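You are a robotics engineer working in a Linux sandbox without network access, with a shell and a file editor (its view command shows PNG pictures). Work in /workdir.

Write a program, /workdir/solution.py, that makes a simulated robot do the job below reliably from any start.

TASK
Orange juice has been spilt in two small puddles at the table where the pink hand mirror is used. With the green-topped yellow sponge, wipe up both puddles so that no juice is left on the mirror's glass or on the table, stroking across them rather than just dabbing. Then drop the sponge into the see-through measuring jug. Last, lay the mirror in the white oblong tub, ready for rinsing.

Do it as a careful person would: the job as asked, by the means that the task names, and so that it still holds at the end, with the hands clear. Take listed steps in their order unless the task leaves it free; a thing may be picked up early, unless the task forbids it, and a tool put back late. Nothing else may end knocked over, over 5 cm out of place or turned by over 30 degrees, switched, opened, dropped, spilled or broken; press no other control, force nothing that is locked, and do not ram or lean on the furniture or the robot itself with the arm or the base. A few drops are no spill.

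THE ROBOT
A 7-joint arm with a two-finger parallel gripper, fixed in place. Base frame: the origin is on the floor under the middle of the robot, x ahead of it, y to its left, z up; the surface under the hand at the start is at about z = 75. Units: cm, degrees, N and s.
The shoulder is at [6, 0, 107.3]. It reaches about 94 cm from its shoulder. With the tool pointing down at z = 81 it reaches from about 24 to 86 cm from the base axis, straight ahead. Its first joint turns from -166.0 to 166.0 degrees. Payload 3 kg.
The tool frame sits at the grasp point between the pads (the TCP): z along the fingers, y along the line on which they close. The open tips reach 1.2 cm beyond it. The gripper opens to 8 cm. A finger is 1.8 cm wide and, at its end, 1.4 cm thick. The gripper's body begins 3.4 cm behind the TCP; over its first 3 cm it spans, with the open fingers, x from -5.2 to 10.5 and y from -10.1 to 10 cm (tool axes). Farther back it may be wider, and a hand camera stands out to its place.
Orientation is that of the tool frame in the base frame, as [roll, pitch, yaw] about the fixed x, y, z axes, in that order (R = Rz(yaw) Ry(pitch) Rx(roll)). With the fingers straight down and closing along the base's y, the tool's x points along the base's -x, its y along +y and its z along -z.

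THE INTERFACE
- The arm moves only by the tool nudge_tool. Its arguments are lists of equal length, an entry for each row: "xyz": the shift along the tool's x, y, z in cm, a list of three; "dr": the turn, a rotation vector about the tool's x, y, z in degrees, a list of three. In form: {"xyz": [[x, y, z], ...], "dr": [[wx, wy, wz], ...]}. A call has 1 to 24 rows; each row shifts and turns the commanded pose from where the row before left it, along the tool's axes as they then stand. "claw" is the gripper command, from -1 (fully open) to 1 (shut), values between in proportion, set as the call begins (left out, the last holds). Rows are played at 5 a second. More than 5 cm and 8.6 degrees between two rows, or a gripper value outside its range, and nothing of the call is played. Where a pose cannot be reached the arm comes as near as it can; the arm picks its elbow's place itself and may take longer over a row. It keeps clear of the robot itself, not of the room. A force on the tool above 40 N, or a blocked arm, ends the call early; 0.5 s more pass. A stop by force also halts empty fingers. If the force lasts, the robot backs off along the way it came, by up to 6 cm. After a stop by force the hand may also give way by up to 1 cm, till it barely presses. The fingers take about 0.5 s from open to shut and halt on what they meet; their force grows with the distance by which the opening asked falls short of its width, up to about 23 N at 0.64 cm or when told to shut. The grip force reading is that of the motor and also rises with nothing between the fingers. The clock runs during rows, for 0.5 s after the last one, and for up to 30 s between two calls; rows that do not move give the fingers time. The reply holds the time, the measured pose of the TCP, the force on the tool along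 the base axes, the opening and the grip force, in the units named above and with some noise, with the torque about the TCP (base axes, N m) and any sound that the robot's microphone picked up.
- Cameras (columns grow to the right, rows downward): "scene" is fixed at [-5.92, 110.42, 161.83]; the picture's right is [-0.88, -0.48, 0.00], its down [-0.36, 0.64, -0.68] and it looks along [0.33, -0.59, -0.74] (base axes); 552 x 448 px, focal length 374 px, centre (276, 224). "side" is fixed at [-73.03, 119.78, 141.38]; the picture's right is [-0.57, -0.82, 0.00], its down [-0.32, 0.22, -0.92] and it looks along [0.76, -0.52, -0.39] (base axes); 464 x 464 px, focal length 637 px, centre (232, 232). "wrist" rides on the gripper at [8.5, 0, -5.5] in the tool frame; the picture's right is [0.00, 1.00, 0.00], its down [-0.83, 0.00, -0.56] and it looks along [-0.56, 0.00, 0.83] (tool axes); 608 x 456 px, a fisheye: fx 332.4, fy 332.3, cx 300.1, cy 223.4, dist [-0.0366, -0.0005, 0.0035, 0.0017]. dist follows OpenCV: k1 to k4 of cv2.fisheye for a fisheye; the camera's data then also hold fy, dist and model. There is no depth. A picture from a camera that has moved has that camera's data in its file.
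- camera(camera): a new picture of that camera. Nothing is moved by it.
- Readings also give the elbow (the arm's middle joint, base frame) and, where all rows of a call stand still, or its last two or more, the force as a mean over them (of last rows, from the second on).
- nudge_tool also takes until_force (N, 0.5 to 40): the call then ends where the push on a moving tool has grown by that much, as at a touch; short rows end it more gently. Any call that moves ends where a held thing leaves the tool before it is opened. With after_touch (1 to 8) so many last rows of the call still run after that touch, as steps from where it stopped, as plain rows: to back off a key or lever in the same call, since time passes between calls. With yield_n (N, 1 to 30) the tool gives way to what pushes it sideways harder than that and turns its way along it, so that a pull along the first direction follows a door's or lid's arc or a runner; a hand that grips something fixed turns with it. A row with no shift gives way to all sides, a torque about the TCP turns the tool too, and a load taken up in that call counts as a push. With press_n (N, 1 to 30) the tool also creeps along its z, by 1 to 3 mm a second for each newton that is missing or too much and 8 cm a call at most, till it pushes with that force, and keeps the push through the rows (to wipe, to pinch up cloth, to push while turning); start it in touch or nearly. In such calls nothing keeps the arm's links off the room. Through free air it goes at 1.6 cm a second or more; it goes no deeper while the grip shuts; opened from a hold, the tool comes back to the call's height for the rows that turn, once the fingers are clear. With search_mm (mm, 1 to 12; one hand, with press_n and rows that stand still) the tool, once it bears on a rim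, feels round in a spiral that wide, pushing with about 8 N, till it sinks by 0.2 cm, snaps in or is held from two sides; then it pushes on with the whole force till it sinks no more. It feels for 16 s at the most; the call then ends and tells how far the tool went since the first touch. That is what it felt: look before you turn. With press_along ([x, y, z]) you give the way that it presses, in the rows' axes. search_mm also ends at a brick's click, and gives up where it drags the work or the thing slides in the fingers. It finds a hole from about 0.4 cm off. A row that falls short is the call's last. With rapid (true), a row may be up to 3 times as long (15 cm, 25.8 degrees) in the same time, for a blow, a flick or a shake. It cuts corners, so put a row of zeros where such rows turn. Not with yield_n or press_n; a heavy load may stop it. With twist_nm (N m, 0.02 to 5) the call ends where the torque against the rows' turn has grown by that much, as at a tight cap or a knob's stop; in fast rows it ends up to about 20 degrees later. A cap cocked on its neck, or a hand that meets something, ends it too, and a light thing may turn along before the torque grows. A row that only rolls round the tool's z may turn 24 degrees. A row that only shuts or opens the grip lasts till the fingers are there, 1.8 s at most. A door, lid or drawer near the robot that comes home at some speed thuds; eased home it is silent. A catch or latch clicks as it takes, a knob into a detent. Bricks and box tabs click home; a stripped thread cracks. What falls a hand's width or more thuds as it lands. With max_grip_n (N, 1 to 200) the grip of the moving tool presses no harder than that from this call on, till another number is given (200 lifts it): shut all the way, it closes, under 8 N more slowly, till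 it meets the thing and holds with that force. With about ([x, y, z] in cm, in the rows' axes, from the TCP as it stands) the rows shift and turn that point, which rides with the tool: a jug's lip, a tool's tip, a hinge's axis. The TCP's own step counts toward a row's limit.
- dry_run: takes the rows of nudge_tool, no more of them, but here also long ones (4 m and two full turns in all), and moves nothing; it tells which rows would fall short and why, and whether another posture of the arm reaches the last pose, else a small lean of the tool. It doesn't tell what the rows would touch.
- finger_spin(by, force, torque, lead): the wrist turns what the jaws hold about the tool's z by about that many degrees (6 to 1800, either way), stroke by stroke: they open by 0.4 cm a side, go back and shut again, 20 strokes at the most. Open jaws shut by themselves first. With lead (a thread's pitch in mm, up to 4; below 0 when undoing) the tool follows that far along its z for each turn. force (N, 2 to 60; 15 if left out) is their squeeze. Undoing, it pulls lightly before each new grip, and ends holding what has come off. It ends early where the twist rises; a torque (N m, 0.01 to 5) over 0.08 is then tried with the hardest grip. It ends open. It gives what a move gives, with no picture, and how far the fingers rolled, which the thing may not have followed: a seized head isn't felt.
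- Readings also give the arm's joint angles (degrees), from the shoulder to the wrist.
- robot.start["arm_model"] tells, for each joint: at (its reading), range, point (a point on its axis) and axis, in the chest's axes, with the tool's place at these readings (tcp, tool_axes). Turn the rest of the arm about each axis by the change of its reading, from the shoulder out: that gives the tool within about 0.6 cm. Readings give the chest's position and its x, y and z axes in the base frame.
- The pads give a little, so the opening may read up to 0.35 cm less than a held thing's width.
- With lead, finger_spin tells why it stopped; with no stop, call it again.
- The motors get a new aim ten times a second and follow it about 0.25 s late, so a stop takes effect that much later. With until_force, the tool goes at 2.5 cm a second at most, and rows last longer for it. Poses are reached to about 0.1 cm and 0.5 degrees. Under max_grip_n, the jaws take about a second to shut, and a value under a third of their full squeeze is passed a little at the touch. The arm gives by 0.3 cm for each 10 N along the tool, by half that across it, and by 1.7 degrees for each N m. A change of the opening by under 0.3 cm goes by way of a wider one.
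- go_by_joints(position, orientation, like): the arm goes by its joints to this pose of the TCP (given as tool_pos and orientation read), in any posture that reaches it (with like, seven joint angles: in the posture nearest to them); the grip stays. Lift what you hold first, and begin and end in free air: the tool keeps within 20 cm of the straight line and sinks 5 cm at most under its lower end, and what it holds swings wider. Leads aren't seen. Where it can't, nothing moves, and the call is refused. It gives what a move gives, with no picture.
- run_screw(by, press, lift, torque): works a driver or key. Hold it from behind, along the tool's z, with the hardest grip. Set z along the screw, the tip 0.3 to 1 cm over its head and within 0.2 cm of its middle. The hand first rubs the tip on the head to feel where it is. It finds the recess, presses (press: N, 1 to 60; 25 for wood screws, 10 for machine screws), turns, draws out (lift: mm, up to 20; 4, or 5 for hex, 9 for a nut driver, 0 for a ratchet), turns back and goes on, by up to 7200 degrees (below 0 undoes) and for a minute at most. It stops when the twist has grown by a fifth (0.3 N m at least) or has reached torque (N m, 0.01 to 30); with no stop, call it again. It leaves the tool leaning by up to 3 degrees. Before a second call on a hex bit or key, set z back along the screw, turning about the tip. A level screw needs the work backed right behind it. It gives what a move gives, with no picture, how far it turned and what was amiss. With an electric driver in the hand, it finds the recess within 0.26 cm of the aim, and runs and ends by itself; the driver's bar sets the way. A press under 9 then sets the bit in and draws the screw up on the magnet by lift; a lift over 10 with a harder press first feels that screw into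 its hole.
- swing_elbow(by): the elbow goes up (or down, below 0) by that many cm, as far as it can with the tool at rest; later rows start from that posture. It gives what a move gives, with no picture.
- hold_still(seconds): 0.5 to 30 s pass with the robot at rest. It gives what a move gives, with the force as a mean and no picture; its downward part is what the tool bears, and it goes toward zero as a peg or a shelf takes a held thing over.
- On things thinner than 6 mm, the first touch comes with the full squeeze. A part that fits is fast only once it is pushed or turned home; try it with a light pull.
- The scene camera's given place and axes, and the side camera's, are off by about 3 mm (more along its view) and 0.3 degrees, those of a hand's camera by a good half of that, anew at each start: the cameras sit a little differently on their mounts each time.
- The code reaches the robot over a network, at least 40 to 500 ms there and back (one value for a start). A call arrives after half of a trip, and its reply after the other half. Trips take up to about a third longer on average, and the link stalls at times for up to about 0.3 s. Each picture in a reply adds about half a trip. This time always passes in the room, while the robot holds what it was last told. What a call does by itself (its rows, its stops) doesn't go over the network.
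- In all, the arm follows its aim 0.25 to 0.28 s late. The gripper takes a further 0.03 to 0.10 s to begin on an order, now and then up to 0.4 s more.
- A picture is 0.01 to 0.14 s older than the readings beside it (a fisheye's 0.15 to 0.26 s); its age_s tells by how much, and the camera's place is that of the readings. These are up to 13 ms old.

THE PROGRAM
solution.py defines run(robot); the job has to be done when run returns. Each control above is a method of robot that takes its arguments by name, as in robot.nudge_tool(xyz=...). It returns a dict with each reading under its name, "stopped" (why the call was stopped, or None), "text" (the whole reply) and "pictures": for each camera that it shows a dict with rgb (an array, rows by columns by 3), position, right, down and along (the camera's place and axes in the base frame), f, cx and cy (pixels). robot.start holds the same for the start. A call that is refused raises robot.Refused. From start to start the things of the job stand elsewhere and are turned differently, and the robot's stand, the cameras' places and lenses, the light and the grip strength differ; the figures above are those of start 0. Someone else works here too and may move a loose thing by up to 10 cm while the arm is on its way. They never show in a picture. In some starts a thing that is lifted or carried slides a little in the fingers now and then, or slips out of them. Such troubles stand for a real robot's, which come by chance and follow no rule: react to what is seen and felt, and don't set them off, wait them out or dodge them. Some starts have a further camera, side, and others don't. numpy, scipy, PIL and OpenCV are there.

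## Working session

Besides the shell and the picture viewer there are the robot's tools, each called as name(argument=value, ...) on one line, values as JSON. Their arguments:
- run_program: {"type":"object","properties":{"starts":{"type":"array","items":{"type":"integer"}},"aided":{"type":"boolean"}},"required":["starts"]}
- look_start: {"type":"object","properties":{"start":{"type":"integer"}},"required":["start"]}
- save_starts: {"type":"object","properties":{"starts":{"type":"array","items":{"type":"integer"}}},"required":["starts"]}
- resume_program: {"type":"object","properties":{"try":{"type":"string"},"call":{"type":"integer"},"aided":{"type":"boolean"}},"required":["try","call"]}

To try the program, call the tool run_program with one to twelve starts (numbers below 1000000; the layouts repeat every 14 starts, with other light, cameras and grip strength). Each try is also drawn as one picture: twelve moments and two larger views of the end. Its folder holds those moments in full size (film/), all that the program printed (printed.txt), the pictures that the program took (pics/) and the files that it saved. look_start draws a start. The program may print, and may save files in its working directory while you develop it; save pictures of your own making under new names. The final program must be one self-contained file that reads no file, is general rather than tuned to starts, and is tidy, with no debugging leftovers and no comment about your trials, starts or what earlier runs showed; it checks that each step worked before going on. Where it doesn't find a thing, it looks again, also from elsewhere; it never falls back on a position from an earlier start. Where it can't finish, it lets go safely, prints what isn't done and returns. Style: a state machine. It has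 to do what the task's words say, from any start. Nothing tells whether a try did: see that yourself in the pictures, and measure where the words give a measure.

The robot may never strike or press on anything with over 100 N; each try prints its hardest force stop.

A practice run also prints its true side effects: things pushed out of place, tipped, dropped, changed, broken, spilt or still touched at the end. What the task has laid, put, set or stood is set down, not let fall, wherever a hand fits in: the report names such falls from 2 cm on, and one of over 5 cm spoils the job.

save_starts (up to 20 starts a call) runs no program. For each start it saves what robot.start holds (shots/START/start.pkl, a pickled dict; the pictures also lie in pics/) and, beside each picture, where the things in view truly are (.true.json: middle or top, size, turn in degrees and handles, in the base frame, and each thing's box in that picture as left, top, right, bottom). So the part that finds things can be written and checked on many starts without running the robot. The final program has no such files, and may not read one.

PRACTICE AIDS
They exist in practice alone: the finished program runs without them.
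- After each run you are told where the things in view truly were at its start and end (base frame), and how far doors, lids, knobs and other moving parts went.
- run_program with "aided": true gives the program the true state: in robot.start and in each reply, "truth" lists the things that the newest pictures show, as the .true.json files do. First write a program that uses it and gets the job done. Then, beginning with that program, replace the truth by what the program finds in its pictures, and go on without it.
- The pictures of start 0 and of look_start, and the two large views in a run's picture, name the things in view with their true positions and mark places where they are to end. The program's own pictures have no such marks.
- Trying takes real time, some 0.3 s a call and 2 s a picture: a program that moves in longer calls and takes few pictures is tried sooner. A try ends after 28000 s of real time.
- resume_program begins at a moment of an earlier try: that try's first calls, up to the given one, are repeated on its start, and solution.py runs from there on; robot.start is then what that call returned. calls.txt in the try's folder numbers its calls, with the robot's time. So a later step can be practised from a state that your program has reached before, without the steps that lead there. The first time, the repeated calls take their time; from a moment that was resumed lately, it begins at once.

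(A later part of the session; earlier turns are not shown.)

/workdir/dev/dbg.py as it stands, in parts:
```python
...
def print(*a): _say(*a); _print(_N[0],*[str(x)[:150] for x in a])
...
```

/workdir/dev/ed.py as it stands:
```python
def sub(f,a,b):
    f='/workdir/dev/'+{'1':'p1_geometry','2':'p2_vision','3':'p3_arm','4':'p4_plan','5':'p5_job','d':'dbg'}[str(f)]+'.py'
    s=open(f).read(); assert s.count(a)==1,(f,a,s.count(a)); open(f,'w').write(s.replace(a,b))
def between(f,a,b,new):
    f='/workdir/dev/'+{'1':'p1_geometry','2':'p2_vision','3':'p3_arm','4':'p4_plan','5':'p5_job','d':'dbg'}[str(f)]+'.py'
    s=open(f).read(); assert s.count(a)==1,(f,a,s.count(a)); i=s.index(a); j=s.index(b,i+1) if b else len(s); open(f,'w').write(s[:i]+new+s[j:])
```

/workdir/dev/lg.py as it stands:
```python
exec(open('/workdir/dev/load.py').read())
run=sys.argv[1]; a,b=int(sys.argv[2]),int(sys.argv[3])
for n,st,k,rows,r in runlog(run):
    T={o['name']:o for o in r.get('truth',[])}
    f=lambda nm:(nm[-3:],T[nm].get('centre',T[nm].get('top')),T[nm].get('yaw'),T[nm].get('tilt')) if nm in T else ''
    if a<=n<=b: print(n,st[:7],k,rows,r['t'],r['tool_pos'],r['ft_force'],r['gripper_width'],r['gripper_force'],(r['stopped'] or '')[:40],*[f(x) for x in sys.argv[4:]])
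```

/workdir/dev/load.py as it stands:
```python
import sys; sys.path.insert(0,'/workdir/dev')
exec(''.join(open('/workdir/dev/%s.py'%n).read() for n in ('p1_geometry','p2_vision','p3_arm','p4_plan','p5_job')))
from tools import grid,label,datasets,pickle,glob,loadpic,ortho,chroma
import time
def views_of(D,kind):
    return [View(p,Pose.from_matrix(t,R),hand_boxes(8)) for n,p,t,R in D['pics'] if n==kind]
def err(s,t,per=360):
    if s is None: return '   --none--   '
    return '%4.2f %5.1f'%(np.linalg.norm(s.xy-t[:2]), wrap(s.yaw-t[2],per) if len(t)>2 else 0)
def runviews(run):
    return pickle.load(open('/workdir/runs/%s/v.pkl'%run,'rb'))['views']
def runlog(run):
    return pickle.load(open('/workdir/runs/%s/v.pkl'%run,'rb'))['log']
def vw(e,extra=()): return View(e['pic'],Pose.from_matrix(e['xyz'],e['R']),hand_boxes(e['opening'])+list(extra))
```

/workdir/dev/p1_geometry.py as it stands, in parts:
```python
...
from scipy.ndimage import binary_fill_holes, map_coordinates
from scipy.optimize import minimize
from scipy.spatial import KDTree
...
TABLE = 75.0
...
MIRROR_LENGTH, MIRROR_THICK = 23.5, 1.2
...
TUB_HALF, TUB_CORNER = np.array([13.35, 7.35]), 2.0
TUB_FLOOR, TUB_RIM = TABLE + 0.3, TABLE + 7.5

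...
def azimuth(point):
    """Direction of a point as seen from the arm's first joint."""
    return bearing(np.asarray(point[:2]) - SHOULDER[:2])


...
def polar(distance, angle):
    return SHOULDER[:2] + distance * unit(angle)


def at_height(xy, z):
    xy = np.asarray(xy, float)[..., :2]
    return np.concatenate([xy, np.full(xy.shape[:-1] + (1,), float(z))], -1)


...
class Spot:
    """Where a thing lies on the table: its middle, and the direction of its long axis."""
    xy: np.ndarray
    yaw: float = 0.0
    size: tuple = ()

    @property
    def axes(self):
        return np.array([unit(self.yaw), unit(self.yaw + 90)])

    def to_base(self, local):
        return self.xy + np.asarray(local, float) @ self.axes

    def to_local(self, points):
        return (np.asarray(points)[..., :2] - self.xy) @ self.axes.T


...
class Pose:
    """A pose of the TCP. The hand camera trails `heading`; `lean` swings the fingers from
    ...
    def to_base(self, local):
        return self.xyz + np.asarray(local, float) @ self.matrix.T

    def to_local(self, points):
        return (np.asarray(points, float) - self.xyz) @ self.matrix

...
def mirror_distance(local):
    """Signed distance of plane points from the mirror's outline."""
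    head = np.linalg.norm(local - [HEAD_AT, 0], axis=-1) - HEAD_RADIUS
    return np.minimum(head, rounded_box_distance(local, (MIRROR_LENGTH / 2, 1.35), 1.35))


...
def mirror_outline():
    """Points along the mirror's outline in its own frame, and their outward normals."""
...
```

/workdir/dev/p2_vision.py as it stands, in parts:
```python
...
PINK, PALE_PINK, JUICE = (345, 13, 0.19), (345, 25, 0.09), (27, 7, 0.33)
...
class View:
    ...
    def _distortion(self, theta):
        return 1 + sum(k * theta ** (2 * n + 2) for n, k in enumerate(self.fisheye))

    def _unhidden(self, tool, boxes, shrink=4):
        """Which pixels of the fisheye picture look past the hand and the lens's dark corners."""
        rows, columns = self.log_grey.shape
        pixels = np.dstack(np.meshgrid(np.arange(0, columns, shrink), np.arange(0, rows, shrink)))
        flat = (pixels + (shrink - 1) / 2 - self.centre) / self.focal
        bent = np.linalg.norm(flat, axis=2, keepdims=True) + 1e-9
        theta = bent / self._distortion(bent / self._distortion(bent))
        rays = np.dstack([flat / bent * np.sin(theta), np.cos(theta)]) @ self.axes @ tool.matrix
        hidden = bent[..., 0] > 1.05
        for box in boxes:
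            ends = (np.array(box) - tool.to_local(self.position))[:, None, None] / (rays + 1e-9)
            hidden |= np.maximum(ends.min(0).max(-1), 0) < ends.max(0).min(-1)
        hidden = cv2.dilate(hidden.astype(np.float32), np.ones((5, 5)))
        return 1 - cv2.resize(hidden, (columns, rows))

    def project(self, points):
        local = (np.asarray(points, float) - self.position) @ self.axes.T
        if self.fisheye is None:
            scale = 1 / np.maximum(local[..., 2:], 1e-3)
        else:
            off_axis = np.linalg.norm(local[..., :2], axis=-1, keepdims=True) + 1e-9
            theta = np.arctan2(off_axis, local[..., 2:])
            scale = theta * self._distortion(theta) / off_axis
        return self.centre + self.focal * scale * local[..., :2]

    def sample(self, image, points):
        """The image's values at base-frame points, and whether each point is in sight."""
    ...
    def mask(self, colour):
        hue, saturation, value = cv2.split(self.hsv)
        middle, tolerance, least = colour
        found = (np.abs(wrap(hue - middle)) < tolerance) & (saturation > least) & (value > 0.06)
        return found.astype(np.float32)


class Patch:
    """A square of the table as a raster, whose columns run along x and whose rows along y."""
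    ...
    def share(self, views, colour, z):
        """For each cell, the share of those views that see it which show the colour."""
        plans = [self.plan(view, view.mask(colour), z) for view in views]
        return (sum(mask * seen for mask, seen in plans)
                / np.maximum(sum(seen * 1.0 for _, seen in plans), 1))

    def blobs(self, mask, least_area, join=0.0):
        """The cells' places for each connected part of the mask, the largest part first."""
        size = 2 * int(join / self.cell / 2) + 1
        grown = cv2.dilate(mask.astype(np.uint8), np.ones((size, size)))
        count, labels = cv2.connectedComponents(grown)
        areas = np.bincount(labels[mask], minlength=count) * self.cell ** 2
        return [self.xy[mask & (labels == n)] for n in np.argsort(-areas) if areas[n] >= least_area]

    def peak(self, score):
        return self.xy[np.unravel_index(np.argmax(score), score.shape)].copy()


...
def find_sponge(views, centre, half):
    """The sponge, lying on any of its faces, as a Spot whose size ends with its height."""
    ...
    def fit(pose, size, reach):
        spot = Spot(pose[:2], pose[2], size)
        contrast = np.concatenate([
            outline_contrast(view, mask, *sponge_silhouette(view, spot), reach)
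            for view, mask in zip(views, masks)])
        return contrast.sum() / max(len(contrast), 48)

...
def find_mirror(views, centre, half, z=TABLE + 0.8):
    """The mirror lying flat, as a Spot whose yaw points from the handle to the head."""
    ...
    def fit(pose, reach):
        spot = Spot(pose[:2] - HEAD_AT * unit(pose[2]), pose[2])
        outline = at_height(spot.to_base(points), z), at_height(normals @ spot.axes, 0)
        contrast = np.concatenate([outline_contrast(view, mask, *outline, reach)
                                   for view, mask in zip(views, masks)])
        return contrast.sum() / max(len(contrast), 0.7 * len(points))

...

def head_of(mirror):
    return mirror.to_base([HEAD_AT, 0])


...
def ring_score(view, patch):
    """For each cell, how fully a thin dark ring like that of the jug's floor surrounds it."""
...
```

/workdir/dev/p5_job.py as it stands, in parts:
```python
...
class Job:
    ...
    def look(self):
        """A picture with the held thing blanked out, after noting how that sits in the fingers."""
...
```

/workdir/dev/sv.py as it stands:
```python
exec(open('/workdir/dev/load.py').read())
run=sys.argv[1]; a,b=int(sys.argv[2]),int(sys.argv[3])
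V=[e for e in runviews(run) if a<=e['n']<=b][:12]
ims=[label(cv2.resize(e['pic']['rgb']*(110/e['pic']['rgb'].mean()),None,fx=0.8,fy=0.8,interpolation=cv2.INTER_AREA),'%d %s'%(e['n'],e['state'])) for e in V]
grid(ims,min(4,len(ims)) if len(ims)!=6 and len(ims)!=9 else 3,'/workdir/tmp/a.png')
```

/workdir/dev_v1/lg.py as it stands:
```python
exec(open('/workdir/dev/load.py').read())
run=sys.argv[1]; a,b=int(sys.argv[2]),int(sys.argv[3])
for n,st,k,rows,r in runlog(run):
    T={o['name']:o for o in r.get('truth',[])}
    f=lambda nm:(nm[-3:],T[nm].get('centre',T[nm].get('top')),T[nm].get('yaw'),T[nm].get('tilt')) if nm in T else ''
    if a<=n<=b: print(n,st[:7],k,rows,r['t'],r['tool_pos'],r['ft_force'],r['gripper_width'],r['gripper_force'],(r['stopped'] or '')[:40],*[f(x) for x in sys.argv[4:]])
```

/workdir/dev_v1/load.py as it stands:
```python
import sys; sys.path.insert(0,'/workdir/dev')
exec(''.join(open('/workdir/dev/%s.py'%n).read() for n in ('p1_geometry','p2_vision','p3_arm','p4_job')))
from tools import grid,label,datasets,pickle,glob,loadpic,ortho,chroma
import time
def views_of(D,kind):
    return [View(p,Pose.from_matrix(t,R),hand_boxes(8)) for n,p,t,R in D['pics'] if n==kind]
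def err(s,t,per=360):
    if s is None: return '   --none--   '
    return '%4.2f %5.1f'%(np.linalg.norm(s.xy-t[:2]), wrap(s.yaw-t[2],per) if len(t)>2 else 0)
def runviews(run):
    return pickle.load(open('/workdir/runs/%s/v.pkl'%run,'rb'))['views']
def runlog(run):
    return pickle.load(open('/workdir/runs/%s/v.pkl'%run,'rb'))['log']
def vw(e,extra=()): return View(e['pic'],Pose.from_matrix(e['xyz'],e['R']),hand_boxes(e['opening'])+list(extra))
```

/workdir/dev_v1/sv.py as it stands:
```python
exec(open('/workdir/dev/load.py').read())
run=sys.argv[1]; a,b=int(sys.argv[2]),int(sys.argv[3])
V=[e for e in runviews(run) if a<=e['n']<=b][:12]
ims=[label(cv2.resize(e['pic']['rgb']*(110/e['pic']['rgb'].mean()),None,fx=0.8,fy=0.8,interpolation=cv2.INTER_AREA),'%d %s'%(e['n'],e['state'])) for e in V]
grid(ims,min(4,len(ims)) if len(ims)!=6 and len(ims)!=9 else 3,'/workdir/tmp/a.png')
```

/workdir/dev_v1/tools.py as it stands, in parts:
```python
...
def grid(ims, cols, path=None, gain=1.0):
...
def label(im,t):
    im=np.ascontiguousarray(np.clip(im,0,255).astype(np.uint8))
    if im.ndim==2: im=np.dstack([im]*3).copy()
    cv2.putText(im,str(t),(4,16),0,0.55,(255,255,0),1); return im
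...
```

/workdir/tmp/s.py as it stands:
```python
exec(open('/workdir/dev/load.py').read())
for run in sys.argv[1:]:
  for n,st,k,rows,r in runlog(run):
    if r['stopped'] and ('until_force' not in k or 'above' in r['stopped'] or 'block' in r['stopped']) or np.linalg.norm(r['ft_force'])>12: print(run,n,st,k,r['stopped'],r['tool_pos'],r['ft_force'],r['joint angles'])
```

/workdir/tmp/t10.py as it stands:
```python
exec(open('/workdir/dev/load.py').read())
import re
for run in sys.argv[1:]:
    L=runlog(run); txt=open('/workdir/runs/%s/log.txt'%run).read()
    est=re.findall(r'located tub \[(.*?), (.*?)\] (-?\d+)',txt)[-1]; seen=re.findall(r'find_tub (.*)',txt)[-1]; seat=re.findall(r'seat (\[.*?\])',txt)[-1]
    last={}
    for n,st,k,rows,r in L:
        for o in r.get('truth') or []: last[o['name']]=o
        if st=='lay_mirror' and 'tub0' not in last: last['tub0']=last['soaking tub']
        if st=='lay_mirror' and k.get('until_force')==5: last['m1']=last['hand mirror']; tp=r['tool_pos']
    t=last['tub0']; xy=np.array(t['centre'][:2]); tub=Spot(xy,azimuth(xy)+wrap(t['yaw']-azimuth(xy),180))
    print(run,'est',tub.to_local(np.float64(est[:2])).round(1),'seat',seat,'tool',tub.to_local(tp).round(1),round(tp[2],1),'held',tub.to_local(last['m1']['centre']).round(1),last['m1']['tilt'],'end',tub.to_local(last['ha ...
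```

```bash
cd /workdir; sed -n '/fetch_mirror/,$p' runs/019_start8/log.txt | cut -c1-170 | head -40; python3 dev/lg.py 019_start8 184 197 'hand mirror' | cut -c1-220; python3 dev/sv.py 019_start8 190 212
```

```text
 147 >> fetch_mirror t=250
 155    located tub [69.1, 36.7] 22 ()
 159    located mirror [42.1, 35.2] 270 ()
 160    grip [42.1, 42.7, 76.2] h270 l0 r0
 165    grip [42.0, 42.7, 76.2] h270 l0 r0
 167 MOVED hand mirror [41.9 35.2 75.6] [37.1 31.3 75.6] fetch_mirror d8
 168 Setback in taking the mirror: the fingers met something on their way down.
 168 >> back_off t=283
 169 >> fetch_mirror t=285
 178    located tub [69.1, 36.7] 22 ()
 182    located mirror [37.4, 31.4] 274 ()
 183    grip [36.8, 38.9, 76.2] h274 l0 r0
 188    grip [36.6, 38.8, 76.2] h274 l0 r0
 193 >> lay_mirror t=331
 195    call stopped in row 8: the held thing left the tool; the commande [] [57.18, 35.76, 106.18] 0.0 15.7
 195 Setback in laying the mirror in the tub: the mirror isn't in the fingers.
 195 >> back_off t=339
 195 >> fetch_mirror t=339
 203    located tub [68.3, 37.5] 18 ()
 207    located mirror [62.7, 31.9] 78 ()
 208    grip [61.2, 24.5, 76.2] h78 l0 r0
 211 Setback in taking the mirror: the mirror is no longer in sight.
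 211 >> back_off t=356
 212 >> fetch_mirror t=358
 220    located tub [68.4, 37.6] 20 ()
 224    located mirror [61.7, 32.2] 66 ()
 225    grip [58.6, 25.4, 76.2] h66 l0 r0
 228 Setback in taking the mirror: the mirror is no longer in sight.
 228 >> back_off t=376
 229 >> fetch_mirror t=378
 237    located tub [68.3, 37.5] 18 ()
 241    located mirror [61.8, 32.1] 67 ()
 242    grip [58.9, 25.2, 76.2] h67 l0 r0
 245 Setback in taking the mirror: the mirror is no longer in sight.
 245 >> back_off t=396
 246 >> fetch_mirror t=399
 254    located tub [68.3, 37.6] 19 ()
 258    located mirror [62.0, 32.0] 73 ()
 259    grip [59.8, 24.8, 76.2] h73 l0 r0
 262 Setback in taking the mirror: the mirror is no longer in sight.
184 fetch_m {'claw': -1.0} 24 311.6 [37.57, 37.87, 90.04] [0.1, -0.2, 0.3] 8.02 0.2  ('ror', [37.1, 31.3, 75.6], -87.0, 0)
185 fetch_m {'claw': -1.0} 6 313.8 [36.43, 38.45, 87.01] [-0.1, 0.2, -0.1] 8.02 0.1  ('ror', [37.1, 31.3, 75.6], -87.0, 0)
189 fetch_m {'claw': -0.3999999999999999} 1 317.7 [36.68, 38.79, 85.69] [0.6, 0.2, -0.4] 5.6 0.1  ('ror', [37.1, 31.3, 75.6], -87.0, 0)
190 fetch_m {'until_force': 4} 16 321.7 [36.46, 38.91, 77.73] [-0.2, 0.4, 0.8] 5.6 0.0  ('ror', [37.1, 31.3, 75.6], -87.0, 0)
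191 fetch_m {'until_force': 3} 13 325.3 [36.55, 38.58, 76.22] [-1.5, -0.2, 0.7] 5.57 0.1 stopped in row 13: the force on the tool ('ror', [37.1, 31.3, 75.6], -87.0, 0)
192 fetch_m {'claw': 1.0} 4 327.1 [36.54, 38.63, 76.22] [1.3, -0.2, -0.1] 2.54 19.8  ('ror', [37.0, 31.4, 75.6], -86.0, 0)
193 fetch_m {} 13 330.7 [36.88, 32.87, 98.2] [0.5, 0.3, -2.0] 2.55 19.8  ('ror', [36.8, 33.5, 89.5], -86.0, 87)
194 lay_mir {} 24 336.4 [52.42, 35.72, 106.2] [-0.5, 0.4, -1.3] 2.47 18.7  ('ror', [53.0, 35.1, 97.5], 110.0, 88)
195 lay_mir {} 16 338.7 [57.18, 35.76, 106.18] [-0.8, -0.1, 0.3] 0.0 15.7 stopped in row 8: the held thing left th ('ror', [62.6, 28.9, 82.8], 68.0, 140)
197 fetch_m {} 8 341.5 [68.84, 25.18, 105.64] [0.2, 0.1, -0.2] 0.0 15.6  ('ror', [61.2, 32.9, 80.4], 66.0, 156)
```

View /workdir/tmp/a.png

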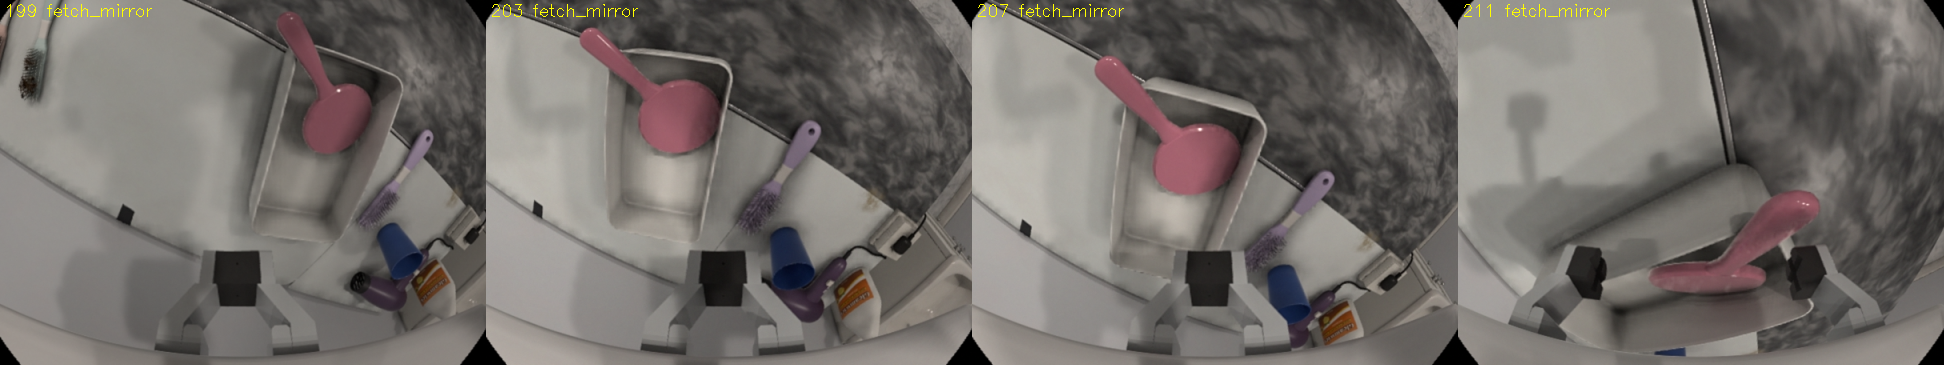

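```bash
cd /workdir; sed -n '1,22p' runs/019_start12/log.txt | cut -c1-150; python3 dev/lg.py 019_start12 36 54 'sponge' | cut -c1-200; grep -h "seat" runs/019_start{3,4,5,7,10,12}/log.txt | awk '$3 ~ /\[-[789]|\[-1[01]/' ; python3 tmp/t10.py 019_start{3,4,5,7,10,12}
```

```text
   0 >> survey t=0
  25    found {'sponge': ([32.3, 59.7], 128), 'mirror': ([4.8, 62.8], 40), 'jug': ([31.6, 28.8], 0), 'tub': ([42.0, 81.8], 45), 'puddle': ([18.5, 45.3
  25 >> fetch_sponge t=30
  33    located tub [41.7, 81.8] 44 ()
  37    located sponge [32.4, 59.9] 129 (9.5, 6.5, 3.3)
  38    grip [33.6, 58.3, 77.2] h129 l0 r0 [1.8, 11.2]
  42    grip [33.8, 58.6, 77.2] h128 l0 r0 [1.8, 11.5]
  47 >> wipe_glass t=83
  51    seat [-2.8, 1.0] 4.47 5.9
  51 >> rest_sponge t=87
  51 rest [-2.8, 1.0]
  56 >> fetch_sponge t=98
  64    located tub [41.7, 81.8] 44 ()
  68    located sponge [32.2, 61.8] 96 (9.5, 6.5, 3.3)
  69    grip [32.2, 61.8, 77.2] h96 l0 r0 [2.0, 11.9]
  73    grip [32.4, 61.9, 77.2] h97 l0 r0 [1.8, 12.0]
  78 >> wipe_glass t=130
  82    seat [-0.0, 0.5] 4.48 6.8
  83    strokes [13.7, 66.6, 78.9] h87 l0 r0 [4.7, 67.0, 78.9]
  95 >> wipe_glass t=163
  99    seat [-0.0, 0.5] 4.46 6.0
 100    strokes [13.7, 66.6, 78.9] h87 l0 r0 [4.7, 67.0, 78.9]
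39 fetch_s {'claw': -1.0} 10 66.5 [33.68, 58.07, 88.14] [-0.3, 0.8, -0.4] 8.03 0.1  ('nge', [32.2, 60.2, 76.6], None, None)
43 fetch_s {'claw': -1.0} 1 71.0 [33.78, 58.58, 86.66] [0.7, -0.5, -0.2] 8.03 0.1  ('nge', [32.2, 60.2, 76.6], None, None)
44 fetch_s {'until_force': 4} 16 75.3 [33.71, 58.63, 78.66] [-0.3, 0.1, -0.9] 8.03 0.1  ('nge', [32.1, 60.2, 76.6], None, None)
45 fetch_s {'until_force': 3} 10 78.3 [33.71, 58.59, 77.19] [0.4, -0.4, 0.4] 8.03 0.1  ('nge', [32.1, 60.2, 76.6], None, None)
46 fetch_s {'claw': -0.07250000000000001} 4 81.0 [33.74, 58.6, 77.17] [-0.2, 0.1, 1.5] 4.47 6.0  ('nge', [32.3, 60.4, 76.6], None, None)
47 fetch_s {} 3 82.7 [33.6, 58.47, 84.19] [-0.8, -0.4, -0.4] 4.47 5.7  ('nge', [32.1, 60.2, 83.4], None, None)
49 wipe_gl {} 6 85.3 [22.68, 69.84, 93.9] [0.7, 0.7, 0.1] 4.47 5.8  ('nge', [22.8, 72.1, 92.9], None, None)
53 rest_sp {} 6 90.2 [32.47, 59.98, 81.24] [0.0, -0.1, 0.0] 4.47 5.9  ('nge', [32.2, 62.3, 80.5], None, None)
54 rest_sp {'until_force': 3} 13 93.7 [32.31, 59.79, 77.16] [-0.5, -0.9, 0.9] 4.48 6.1 stopped in row 13: the force on the tool ('nge', [32.0, 62.1, 76.6], None, None)
 170    seat [-8.0, 78.9] 2.57 28.2
 162    seat [-8.0, 73.3] 2.56 33.8
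 162    seat [-7.5, 76.4] 2.54 22.4
 170    seat [-8.9, 58.3] 2.62 27.6
 170    seat [-8.4, 49.0] 2.59 35.0
 203    seat [-8.1, 81.7] 2.58 27.0
019_start3 est [0.2 0.1] seat [-8.0, 78.9] tool [-6.5  0. ] 79.5 held [0.6 0.1] 8 end [0.5 0.2] tubend [0. 0.] [27.0, 15.0, 7.5]
019_start4 est [-0.1  0.1] seat [-8.0, 73.3] tool [-6.9 -0. ] 79.5 held [0.3 0. ] 8 end [0. 0.] tubend [0. 0.] [27.0, 15.0, 7.5]
019_start5 est [0.2 0. ] seat [-7.5, 76.4] tool [-6.  -0.1] 79.3 held [ 0.7 -0.1] 8 end [ 0.6 -0. ] tubend [0. 0.] [27.0, 15.0, 7.5]
019_start7 est [0. 0.] seat [-8.9, 58.3] tool [-7.7 -0. ] 79.4 held [0. 0.] 8 end [-0.2  0. ] tubend [0. 0.] [27.0, 15.0, 7.5]
019_start10 est [-0.4 -0. ] seat [-8.4, 49.0] tool [-7.6 -0.1] 79.4 held [0.2 0. ] 8 end [-0.1 -0. ] tubend [0. 0.] [27.0, 15.0, 7.5]
019_start12 est [ 0.1 -0.4] seat [-8.1, 81.7] tool [-6.7 -0.9] 80.5 held [ 0.6 -0.4] 11 end [ 0.3 -0.4] tubend [0. 0.] [27.0, 15.0, 7.5]
```

```bash
cd /workdir; ls runs/019_start8/pics | head -3; python3 - <<'E'
exec(open('/workdir/dev/load.py').read())
from PIL import Image
ims=[]
for k in (8,3,5,12):
    f=sorted(glob.glob('/workdir/runs/019_start%d/pics/*scene.png'%k))[0]
    ims.append(label(np.array(Image.open(f).convert('RGB')),str(k)))
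grid(ims,4,'/workdir/tmp/a.png')
E
```

```text
000_scene.json
000_scene.png
000_side.json
```

View /workdir/tmp/a.png

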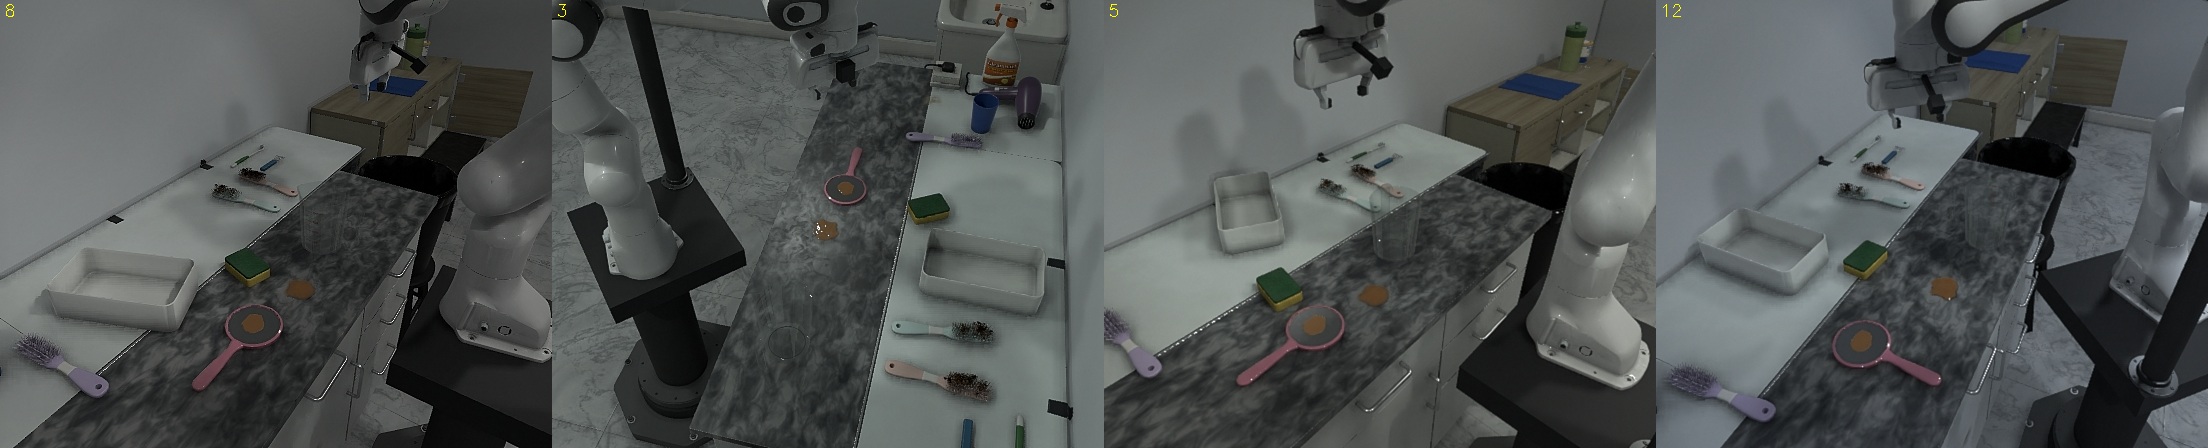

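```bash
cd /workdir; ls runs | wc -l; grep -H "MOVED" runs/*/printed.txt | cut -c1-140; grep -H "isn't in the fingers" runs/*/printed.txt | cut -c1-120
```

```text
61
runs/018_start11/printed.txt:163 MOVED hand mirror [12.  54.5 75.6] [ 5.4 56.3 75.6] fetch_mirror d7
runs/019_start8/printed.txt:167 MOVED hand mirror [41.9 35.2 75.6] [37.1 31.3 75.6] fetch_mirror d8
runs/013_start6/printed.txt:Setback in laying the mirror in the tub: the mirror isn't in the fingers
runs/018_start13/printed.txt:448 Setback in taking the mirror: the mirror isn't in the fingers.
runs/018_start9/printed.txt:435 Setback in taking the mirror: the mirror isn't in the fingers.
runs/019_start8/printed.txt:195 Setback in laying the mirror in the tub: the mirror isn't in the fingers.
```

```bash
cd /workdir; cat > tmp/t12.py <<'E'
exec(open('/workdir/dev/load.py').read())
ims=[]
for run in ['018_start%d'%k for k in (0,1,2,6,9,11,13)]+['019_start%d'%k for k in (3,4,5,7,8,10,12)]:
    e=[e for e in runviews(run) if e['state']=='drop_sponge'][-1]; v=vw(e)
    jug=[o for o in e['truth'] if o['name']=='measuring jug' and 'centre' in o][0]; xy=np.array(jug['centre'][:2])
    patch=Patch(xy,8,0.15); s0=ring_score(v,patch)
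    f=find_sponge([v],xy,15)
    print(run,round(float(s0.max()),2),np.round(patch.peak(s0)-xy,1),f and f.size)
    c=v.project(at_height(xy,80)).astype(int); im=np.clip(e['pic']['rgb']*(120/e['pic']['rgb'].mean()),0,255).astype(np.uint8)
    im=cv2.copyMakeBorder(im,130,130,130,130,0); ims.append(im[c[1]:c[1]+260,c[0]:c[0]+260])
grid(ims,7,'/workdir/tmp/a.png')
E
OMP_NUM_THREADS=1 python3 tmp/t12.py
```

```text
018_start0 0.68 [0.4 1.2] (6.5, 3.3, 9.5)
018_start1 0.58 [ 1.2 -0.5] (6.5, 3.3, 9.5)
018_start2 0.52 [-1.7 -0.2] (6.5, 3.3, 9.5)
018_start6 0.62 [-1.7  0.4] (6.5, 3.3, 9.5)
018_start9 0.33 [-0.  -1.7] (6.5, 3.3, 9.5)
018_start11 0.25 [1.8 4. ] None
018_start13 0.56 [-0.3  1.5] (6.5, 3.3, 9.5)
019_start3 0.6 [-0.8  1.3] (6.5, 3.3, 9.5)
019_start4 0.52 [ 1.  -0.9] (6.5, 3.3, 9.5)
019_start5 0.23 [-1.1  0.6] (6.5, 3.3, 9.5)
019_start7 0.52 [ 1.5 -0.5] (6.5, 3.3, 9.5)
019_start8 0.25 [ 1.6 -0. ] (6.5, 3.3, 9.5)
019_start10 0.55 [-0.2 -1.2] (6.5, 3.3, 9.5)
019_start12 0.47 [-0.9 -1.2] (6.5, 3.3, 9.5)
```

View /workdir/tmp/a.png

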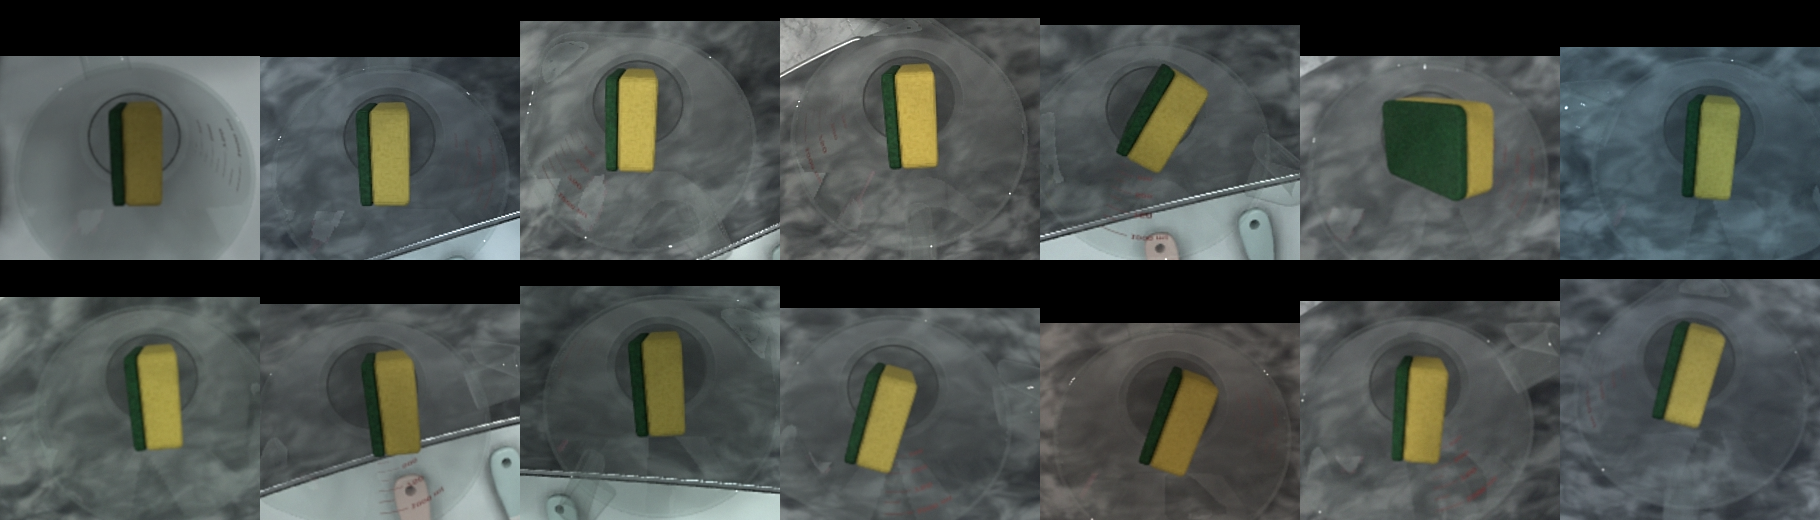

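```bash
cd /workdir; mkdir -p dev_v2; cp dev/p*.py dev/dbg.py dev_v2/; python3 - <<'E'
exec(open('/workdir/dev/ed.py').read())
sub(1,"from scipy.optimize import minimize","from scipy.optimize import least_squares, minimize")
sub(1,'''    yaw: float = 0.0
    size: tuple = ()
''','''    yaw: float = 0.0
    size: tuple = ()
    tilt: "Pose" = None     # of a mirror that leans on something: its frame, with the head along -x
''')
between(2,"    def _unhidden(self","    def project(self",'''    def _unhidden(self, tool, boxes, shrink=4):
        """Which pixels of the fisheye picture look past the hand and the lens's dark corners."""
        rows, columns = self.log_grey.shape
        pixels = np.dstack(np.meshgrid(np.arange(0, columns, shrink), np.arange(0, rows, shrink)))
        rays = self.rays(pixels + (shrink - 1) / 2)
        hidden = rays @ self.axes[2] < 0.455
        for box in boxes:
            corners = np.array(box) - tool.to_local(self.position)
            ends = corners[:, None, None] / (rays @ tool.matrix + 1e-9)
            hidden |= np.maximum(ends.min(0).max(-1), 0) < ends.max(0).min(-1)
        hidden = cv2.dilate(hidden.astype(np.float32), np.ones((5, 5)))
        return 1 - cv2.resize(hidden, (columns, rows))

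    def rays(self, pixels):
        """The directions in which these pixels of the fisheye picture look."""
        flat = (pixels - self.centre) / self.focal
        bent = np.linalg.norm(flat, axis=-1, keepdims=True) + 1e-9
        theta = bent / self._distortion(bent / self._distortion(bent))
        return np.concatenate([flat / bent * np.sin(theta), np.cos(theta)], -1) @ self.axes

''')
sub(2,'''def head_of(mirror):''','''def fit_mirror(views, blob):
    """The frame in space at which the mirror explains the pink round these places, or None."""
    points, normals = mirror_outline()
    rim = at_height((points - 0.3 * normals)[::3] * [-1, 1], 0)
    clues = []
    for view in views:
        pink = (view.mask(PINK) > 0) & (view.usable > 0.99)
        rays = view.rays(np.argwhere(pink)[:, ::-1])
        spots = view.position[:2] + rays[:, :2] / rays[:, 2:] * (MID_TUB - view.position[2])
        rays = rays[KDTree(blob).query(spots)[0] < 1]
        if len(rays) > 200:
            to_pink = cv2.distanceTransform(np.uint8(~pink), cv2.DIST_L2, 5) / view.focal[0]
            clues.append((view, rays[::len(rays) // 80], to_pink))
    clues = sorted(clues, key=lambda clue: np.linalg.norm(clue[0].position[:2] - blob.mean(0)))[:3]

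    def misfits(guess):
        """How far pink pixels are from the mirror, and how far its rim is from pink pixels."""
        frame, errors = Pose(guess[:3], *guess[3:]), []
        matrix, points = frame.matrix, frame.to_base(rim)
        for view, rays, to_pink in clues:
            eye, ways = (view.position - frame.xyz) @ matrix, rays @ matrix
            hits = (eye - ways * eye[2] / ways[:, 2:])[:, :2] * [-1, 1]
            errors.append(np.maximum(mirror_distance(hits) * np.abs(ways[:, 2]) - 0.1, 0))
            angles, seen = view.sample(to_pink, points)
            errors.append(angles * np.linalg.norm(points - view.position, axis=1) * seen)
        return np.concatenate(errors)

    if len(clues) < 2:
        return None
    starts = [np.array([*blob.mean(0), MID_TUB, heading, lean, 0])
              for heading in range(0, 360, 20) for lean in (0, -35)]
    starts.sort(key=lambda start: np.minimum(misfits(start), 3).sum())
    best = min((least_squares(misfits, start, loss="cauchy", f_scale=0.4, max_nfev=40,
                              x_scale=[1, 1, 1, 8, 8, 12], diff_step=1e-4) for start in starts[:8]),
               key=lambda fit: fit.cost)
    return Pose(best.x[:3], *best.x[3:]) if np.mean(best.fun < 0.3) > 0.8 else None


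def find_any_mirror(views, centre, half):
    """The mirror, which may lie flat or lean on something, in views from at least two sides."""
    patch = Patch(centre, half + MIRROR_LENGTH / 2, 0.3)
    for blob in patch.blobs(patch.share(views, PINK, MID_TUB) > 0, 15, join=2)[:3]:
        frame = fit_mirror(views, blob)
        if frame is None:
            continue
        if frame.to_base(at_height(mirror_outline()[0] * [-1, 1], 0))[:, 2].max() < TABLE + 3:
            return find_mirror(views, frame.xyz, 15)
        return Spot(frame.xyz[:2], frame.heading, tilt=frame)
    return None


def head_of(mirror):''')
sub(1,"TUB_FLOOR, TUB_RIM = TABLE + 0.3, TABLE + 7.5","TUB_FLOOR, MID_TUB, TUB_RIM = TABLE + 0.3, TABLE + 3.5, TABLE + 7.5")
E
cat > tmp/t13.py <<'E'
exec(open('/workdir/dev/load.py').read())
def show(fr): return fr and (fr.xyz.round(1).tolist(),round(fr.heading%360),round(fr.lean),round(fr.roll))
def both(vs,c,h):
    patch = Patch(c, h + MIRROR_LENGTH / 2, 0.3)
    B=patch.blobs(patch.share(vs, PINK, MID_TUB) > 0, 15, join=2)
    t0=time.time(); r=[show(fit_mirror(vs,b)) for b in B[:3]]
    return r,[round(len(b)*.09) for b in B],round(time.time()-t0,1)
if __name__=='__main__':
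  V=runviews('019_start8')
  for ns in ((199,203),(199,203,207),(203,207)):
    print(both([vw(e) for e in V if e['n'] in ns],np.array([57,35.]),24))
  for run in ['018_start%d'%k for k in (0,1,2,6,9,11,13)]+['019_start%d'%k for k in (3,4,5,7,8,10,12)]:
    V=[e for e in runviews(run) if e['state']=='survey']
    m=[o for e in V for o in e['truth'] if o['name']=='hand mirror'][0]
    print(run,m['centre'],m['yaw']%360,both([vw(e) for e in V],polar(55,azimuth(V[2]['xyz'])),55))
E
OMP_NUM_THREADS=1 python3 tmp/t13.py
```

```text
([([61.2, 32.6, 80.4], 67, -21, -5)], [160], 0.5)
([([61.2, 32.7, 80.3], 67, -21, -3)], [162], 0.8)
([([61.4, 32.9, 80.1], 67, -23, -5)], [138], 0.5)
018_start0 [5.0, 61.5, 75.6] 315.0 ([([5.0, 61.4, 76.4], 315, -3, 4)], [160], 0.7)
018_start1 [47.0, 30.0, 75.6] 270.0 ([([46.7, 29.9, 76.1], 270, -3, 4)], [135], 1.0)
018_start2 [42.0, 35.0, 75.6] 270.0 ([([42.0, 34.6, 75.9], 269, 1, 2)], [144], 0.9)
018_start6 [40.7, 36.2, 75.6] 94.0 ([([40.5, 35.9, 76.2], 94, 1, 0)], [139], 0.8)
018_start9 [8.5, 58.0, 75.6] 315.0 ([([8.3, 57.4, 76.6], 315, -1, 2)], [151], 1.1)
018_start11 [12.0, 54.4, 75.6] 315.0 ([([12.0, 53.8, 76.8], 315, -3, 7)], [149], 1.2)
018_start13 [9.3, 59.3, 75.6] 146.0 ([([9.3, 59.3, 75.9], 145, 1, -2)], [143], 0.9)
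019_start3 [8.5, 58.0, 75.6] 315.0 ([([8.4, 57.9, 76.2], 316, -3, 5)], [165], 0.7)
019_start4 [8.5, 58.0, 75.6] 315.0 ([([8.6, 57.9, 75.8], 315, 1, 2)], [149], 1.2)
019_start5 [42.0, 40.0, 75.6] 270.0 ([([42.0, 40.0, 76.1], 270, -1, 4)], [172], 1.0)
019_start7 [8.5, 58.0, 75.6] 315.0 ([([8.6, 58.1, 75.9], 315, -2, 4)], [177], 0.8)
019_start8 [42.0, 35.0, 75.6] 270.0 ([([42.0, 35.0, 75.8], 271, -1, 3)], [158], 1.1)
019_start10 [42.0, 35.0, 75.6] 270.0 ([([41.6, 34.8, 76.5], 271, -1, -1)], [157], 0.9)
019_start12 [4.3, 63.0, 75.6] 40.0 ([([4.5, 62.4, 76.2], 39, 3, 2)], [163], 0.9)
```

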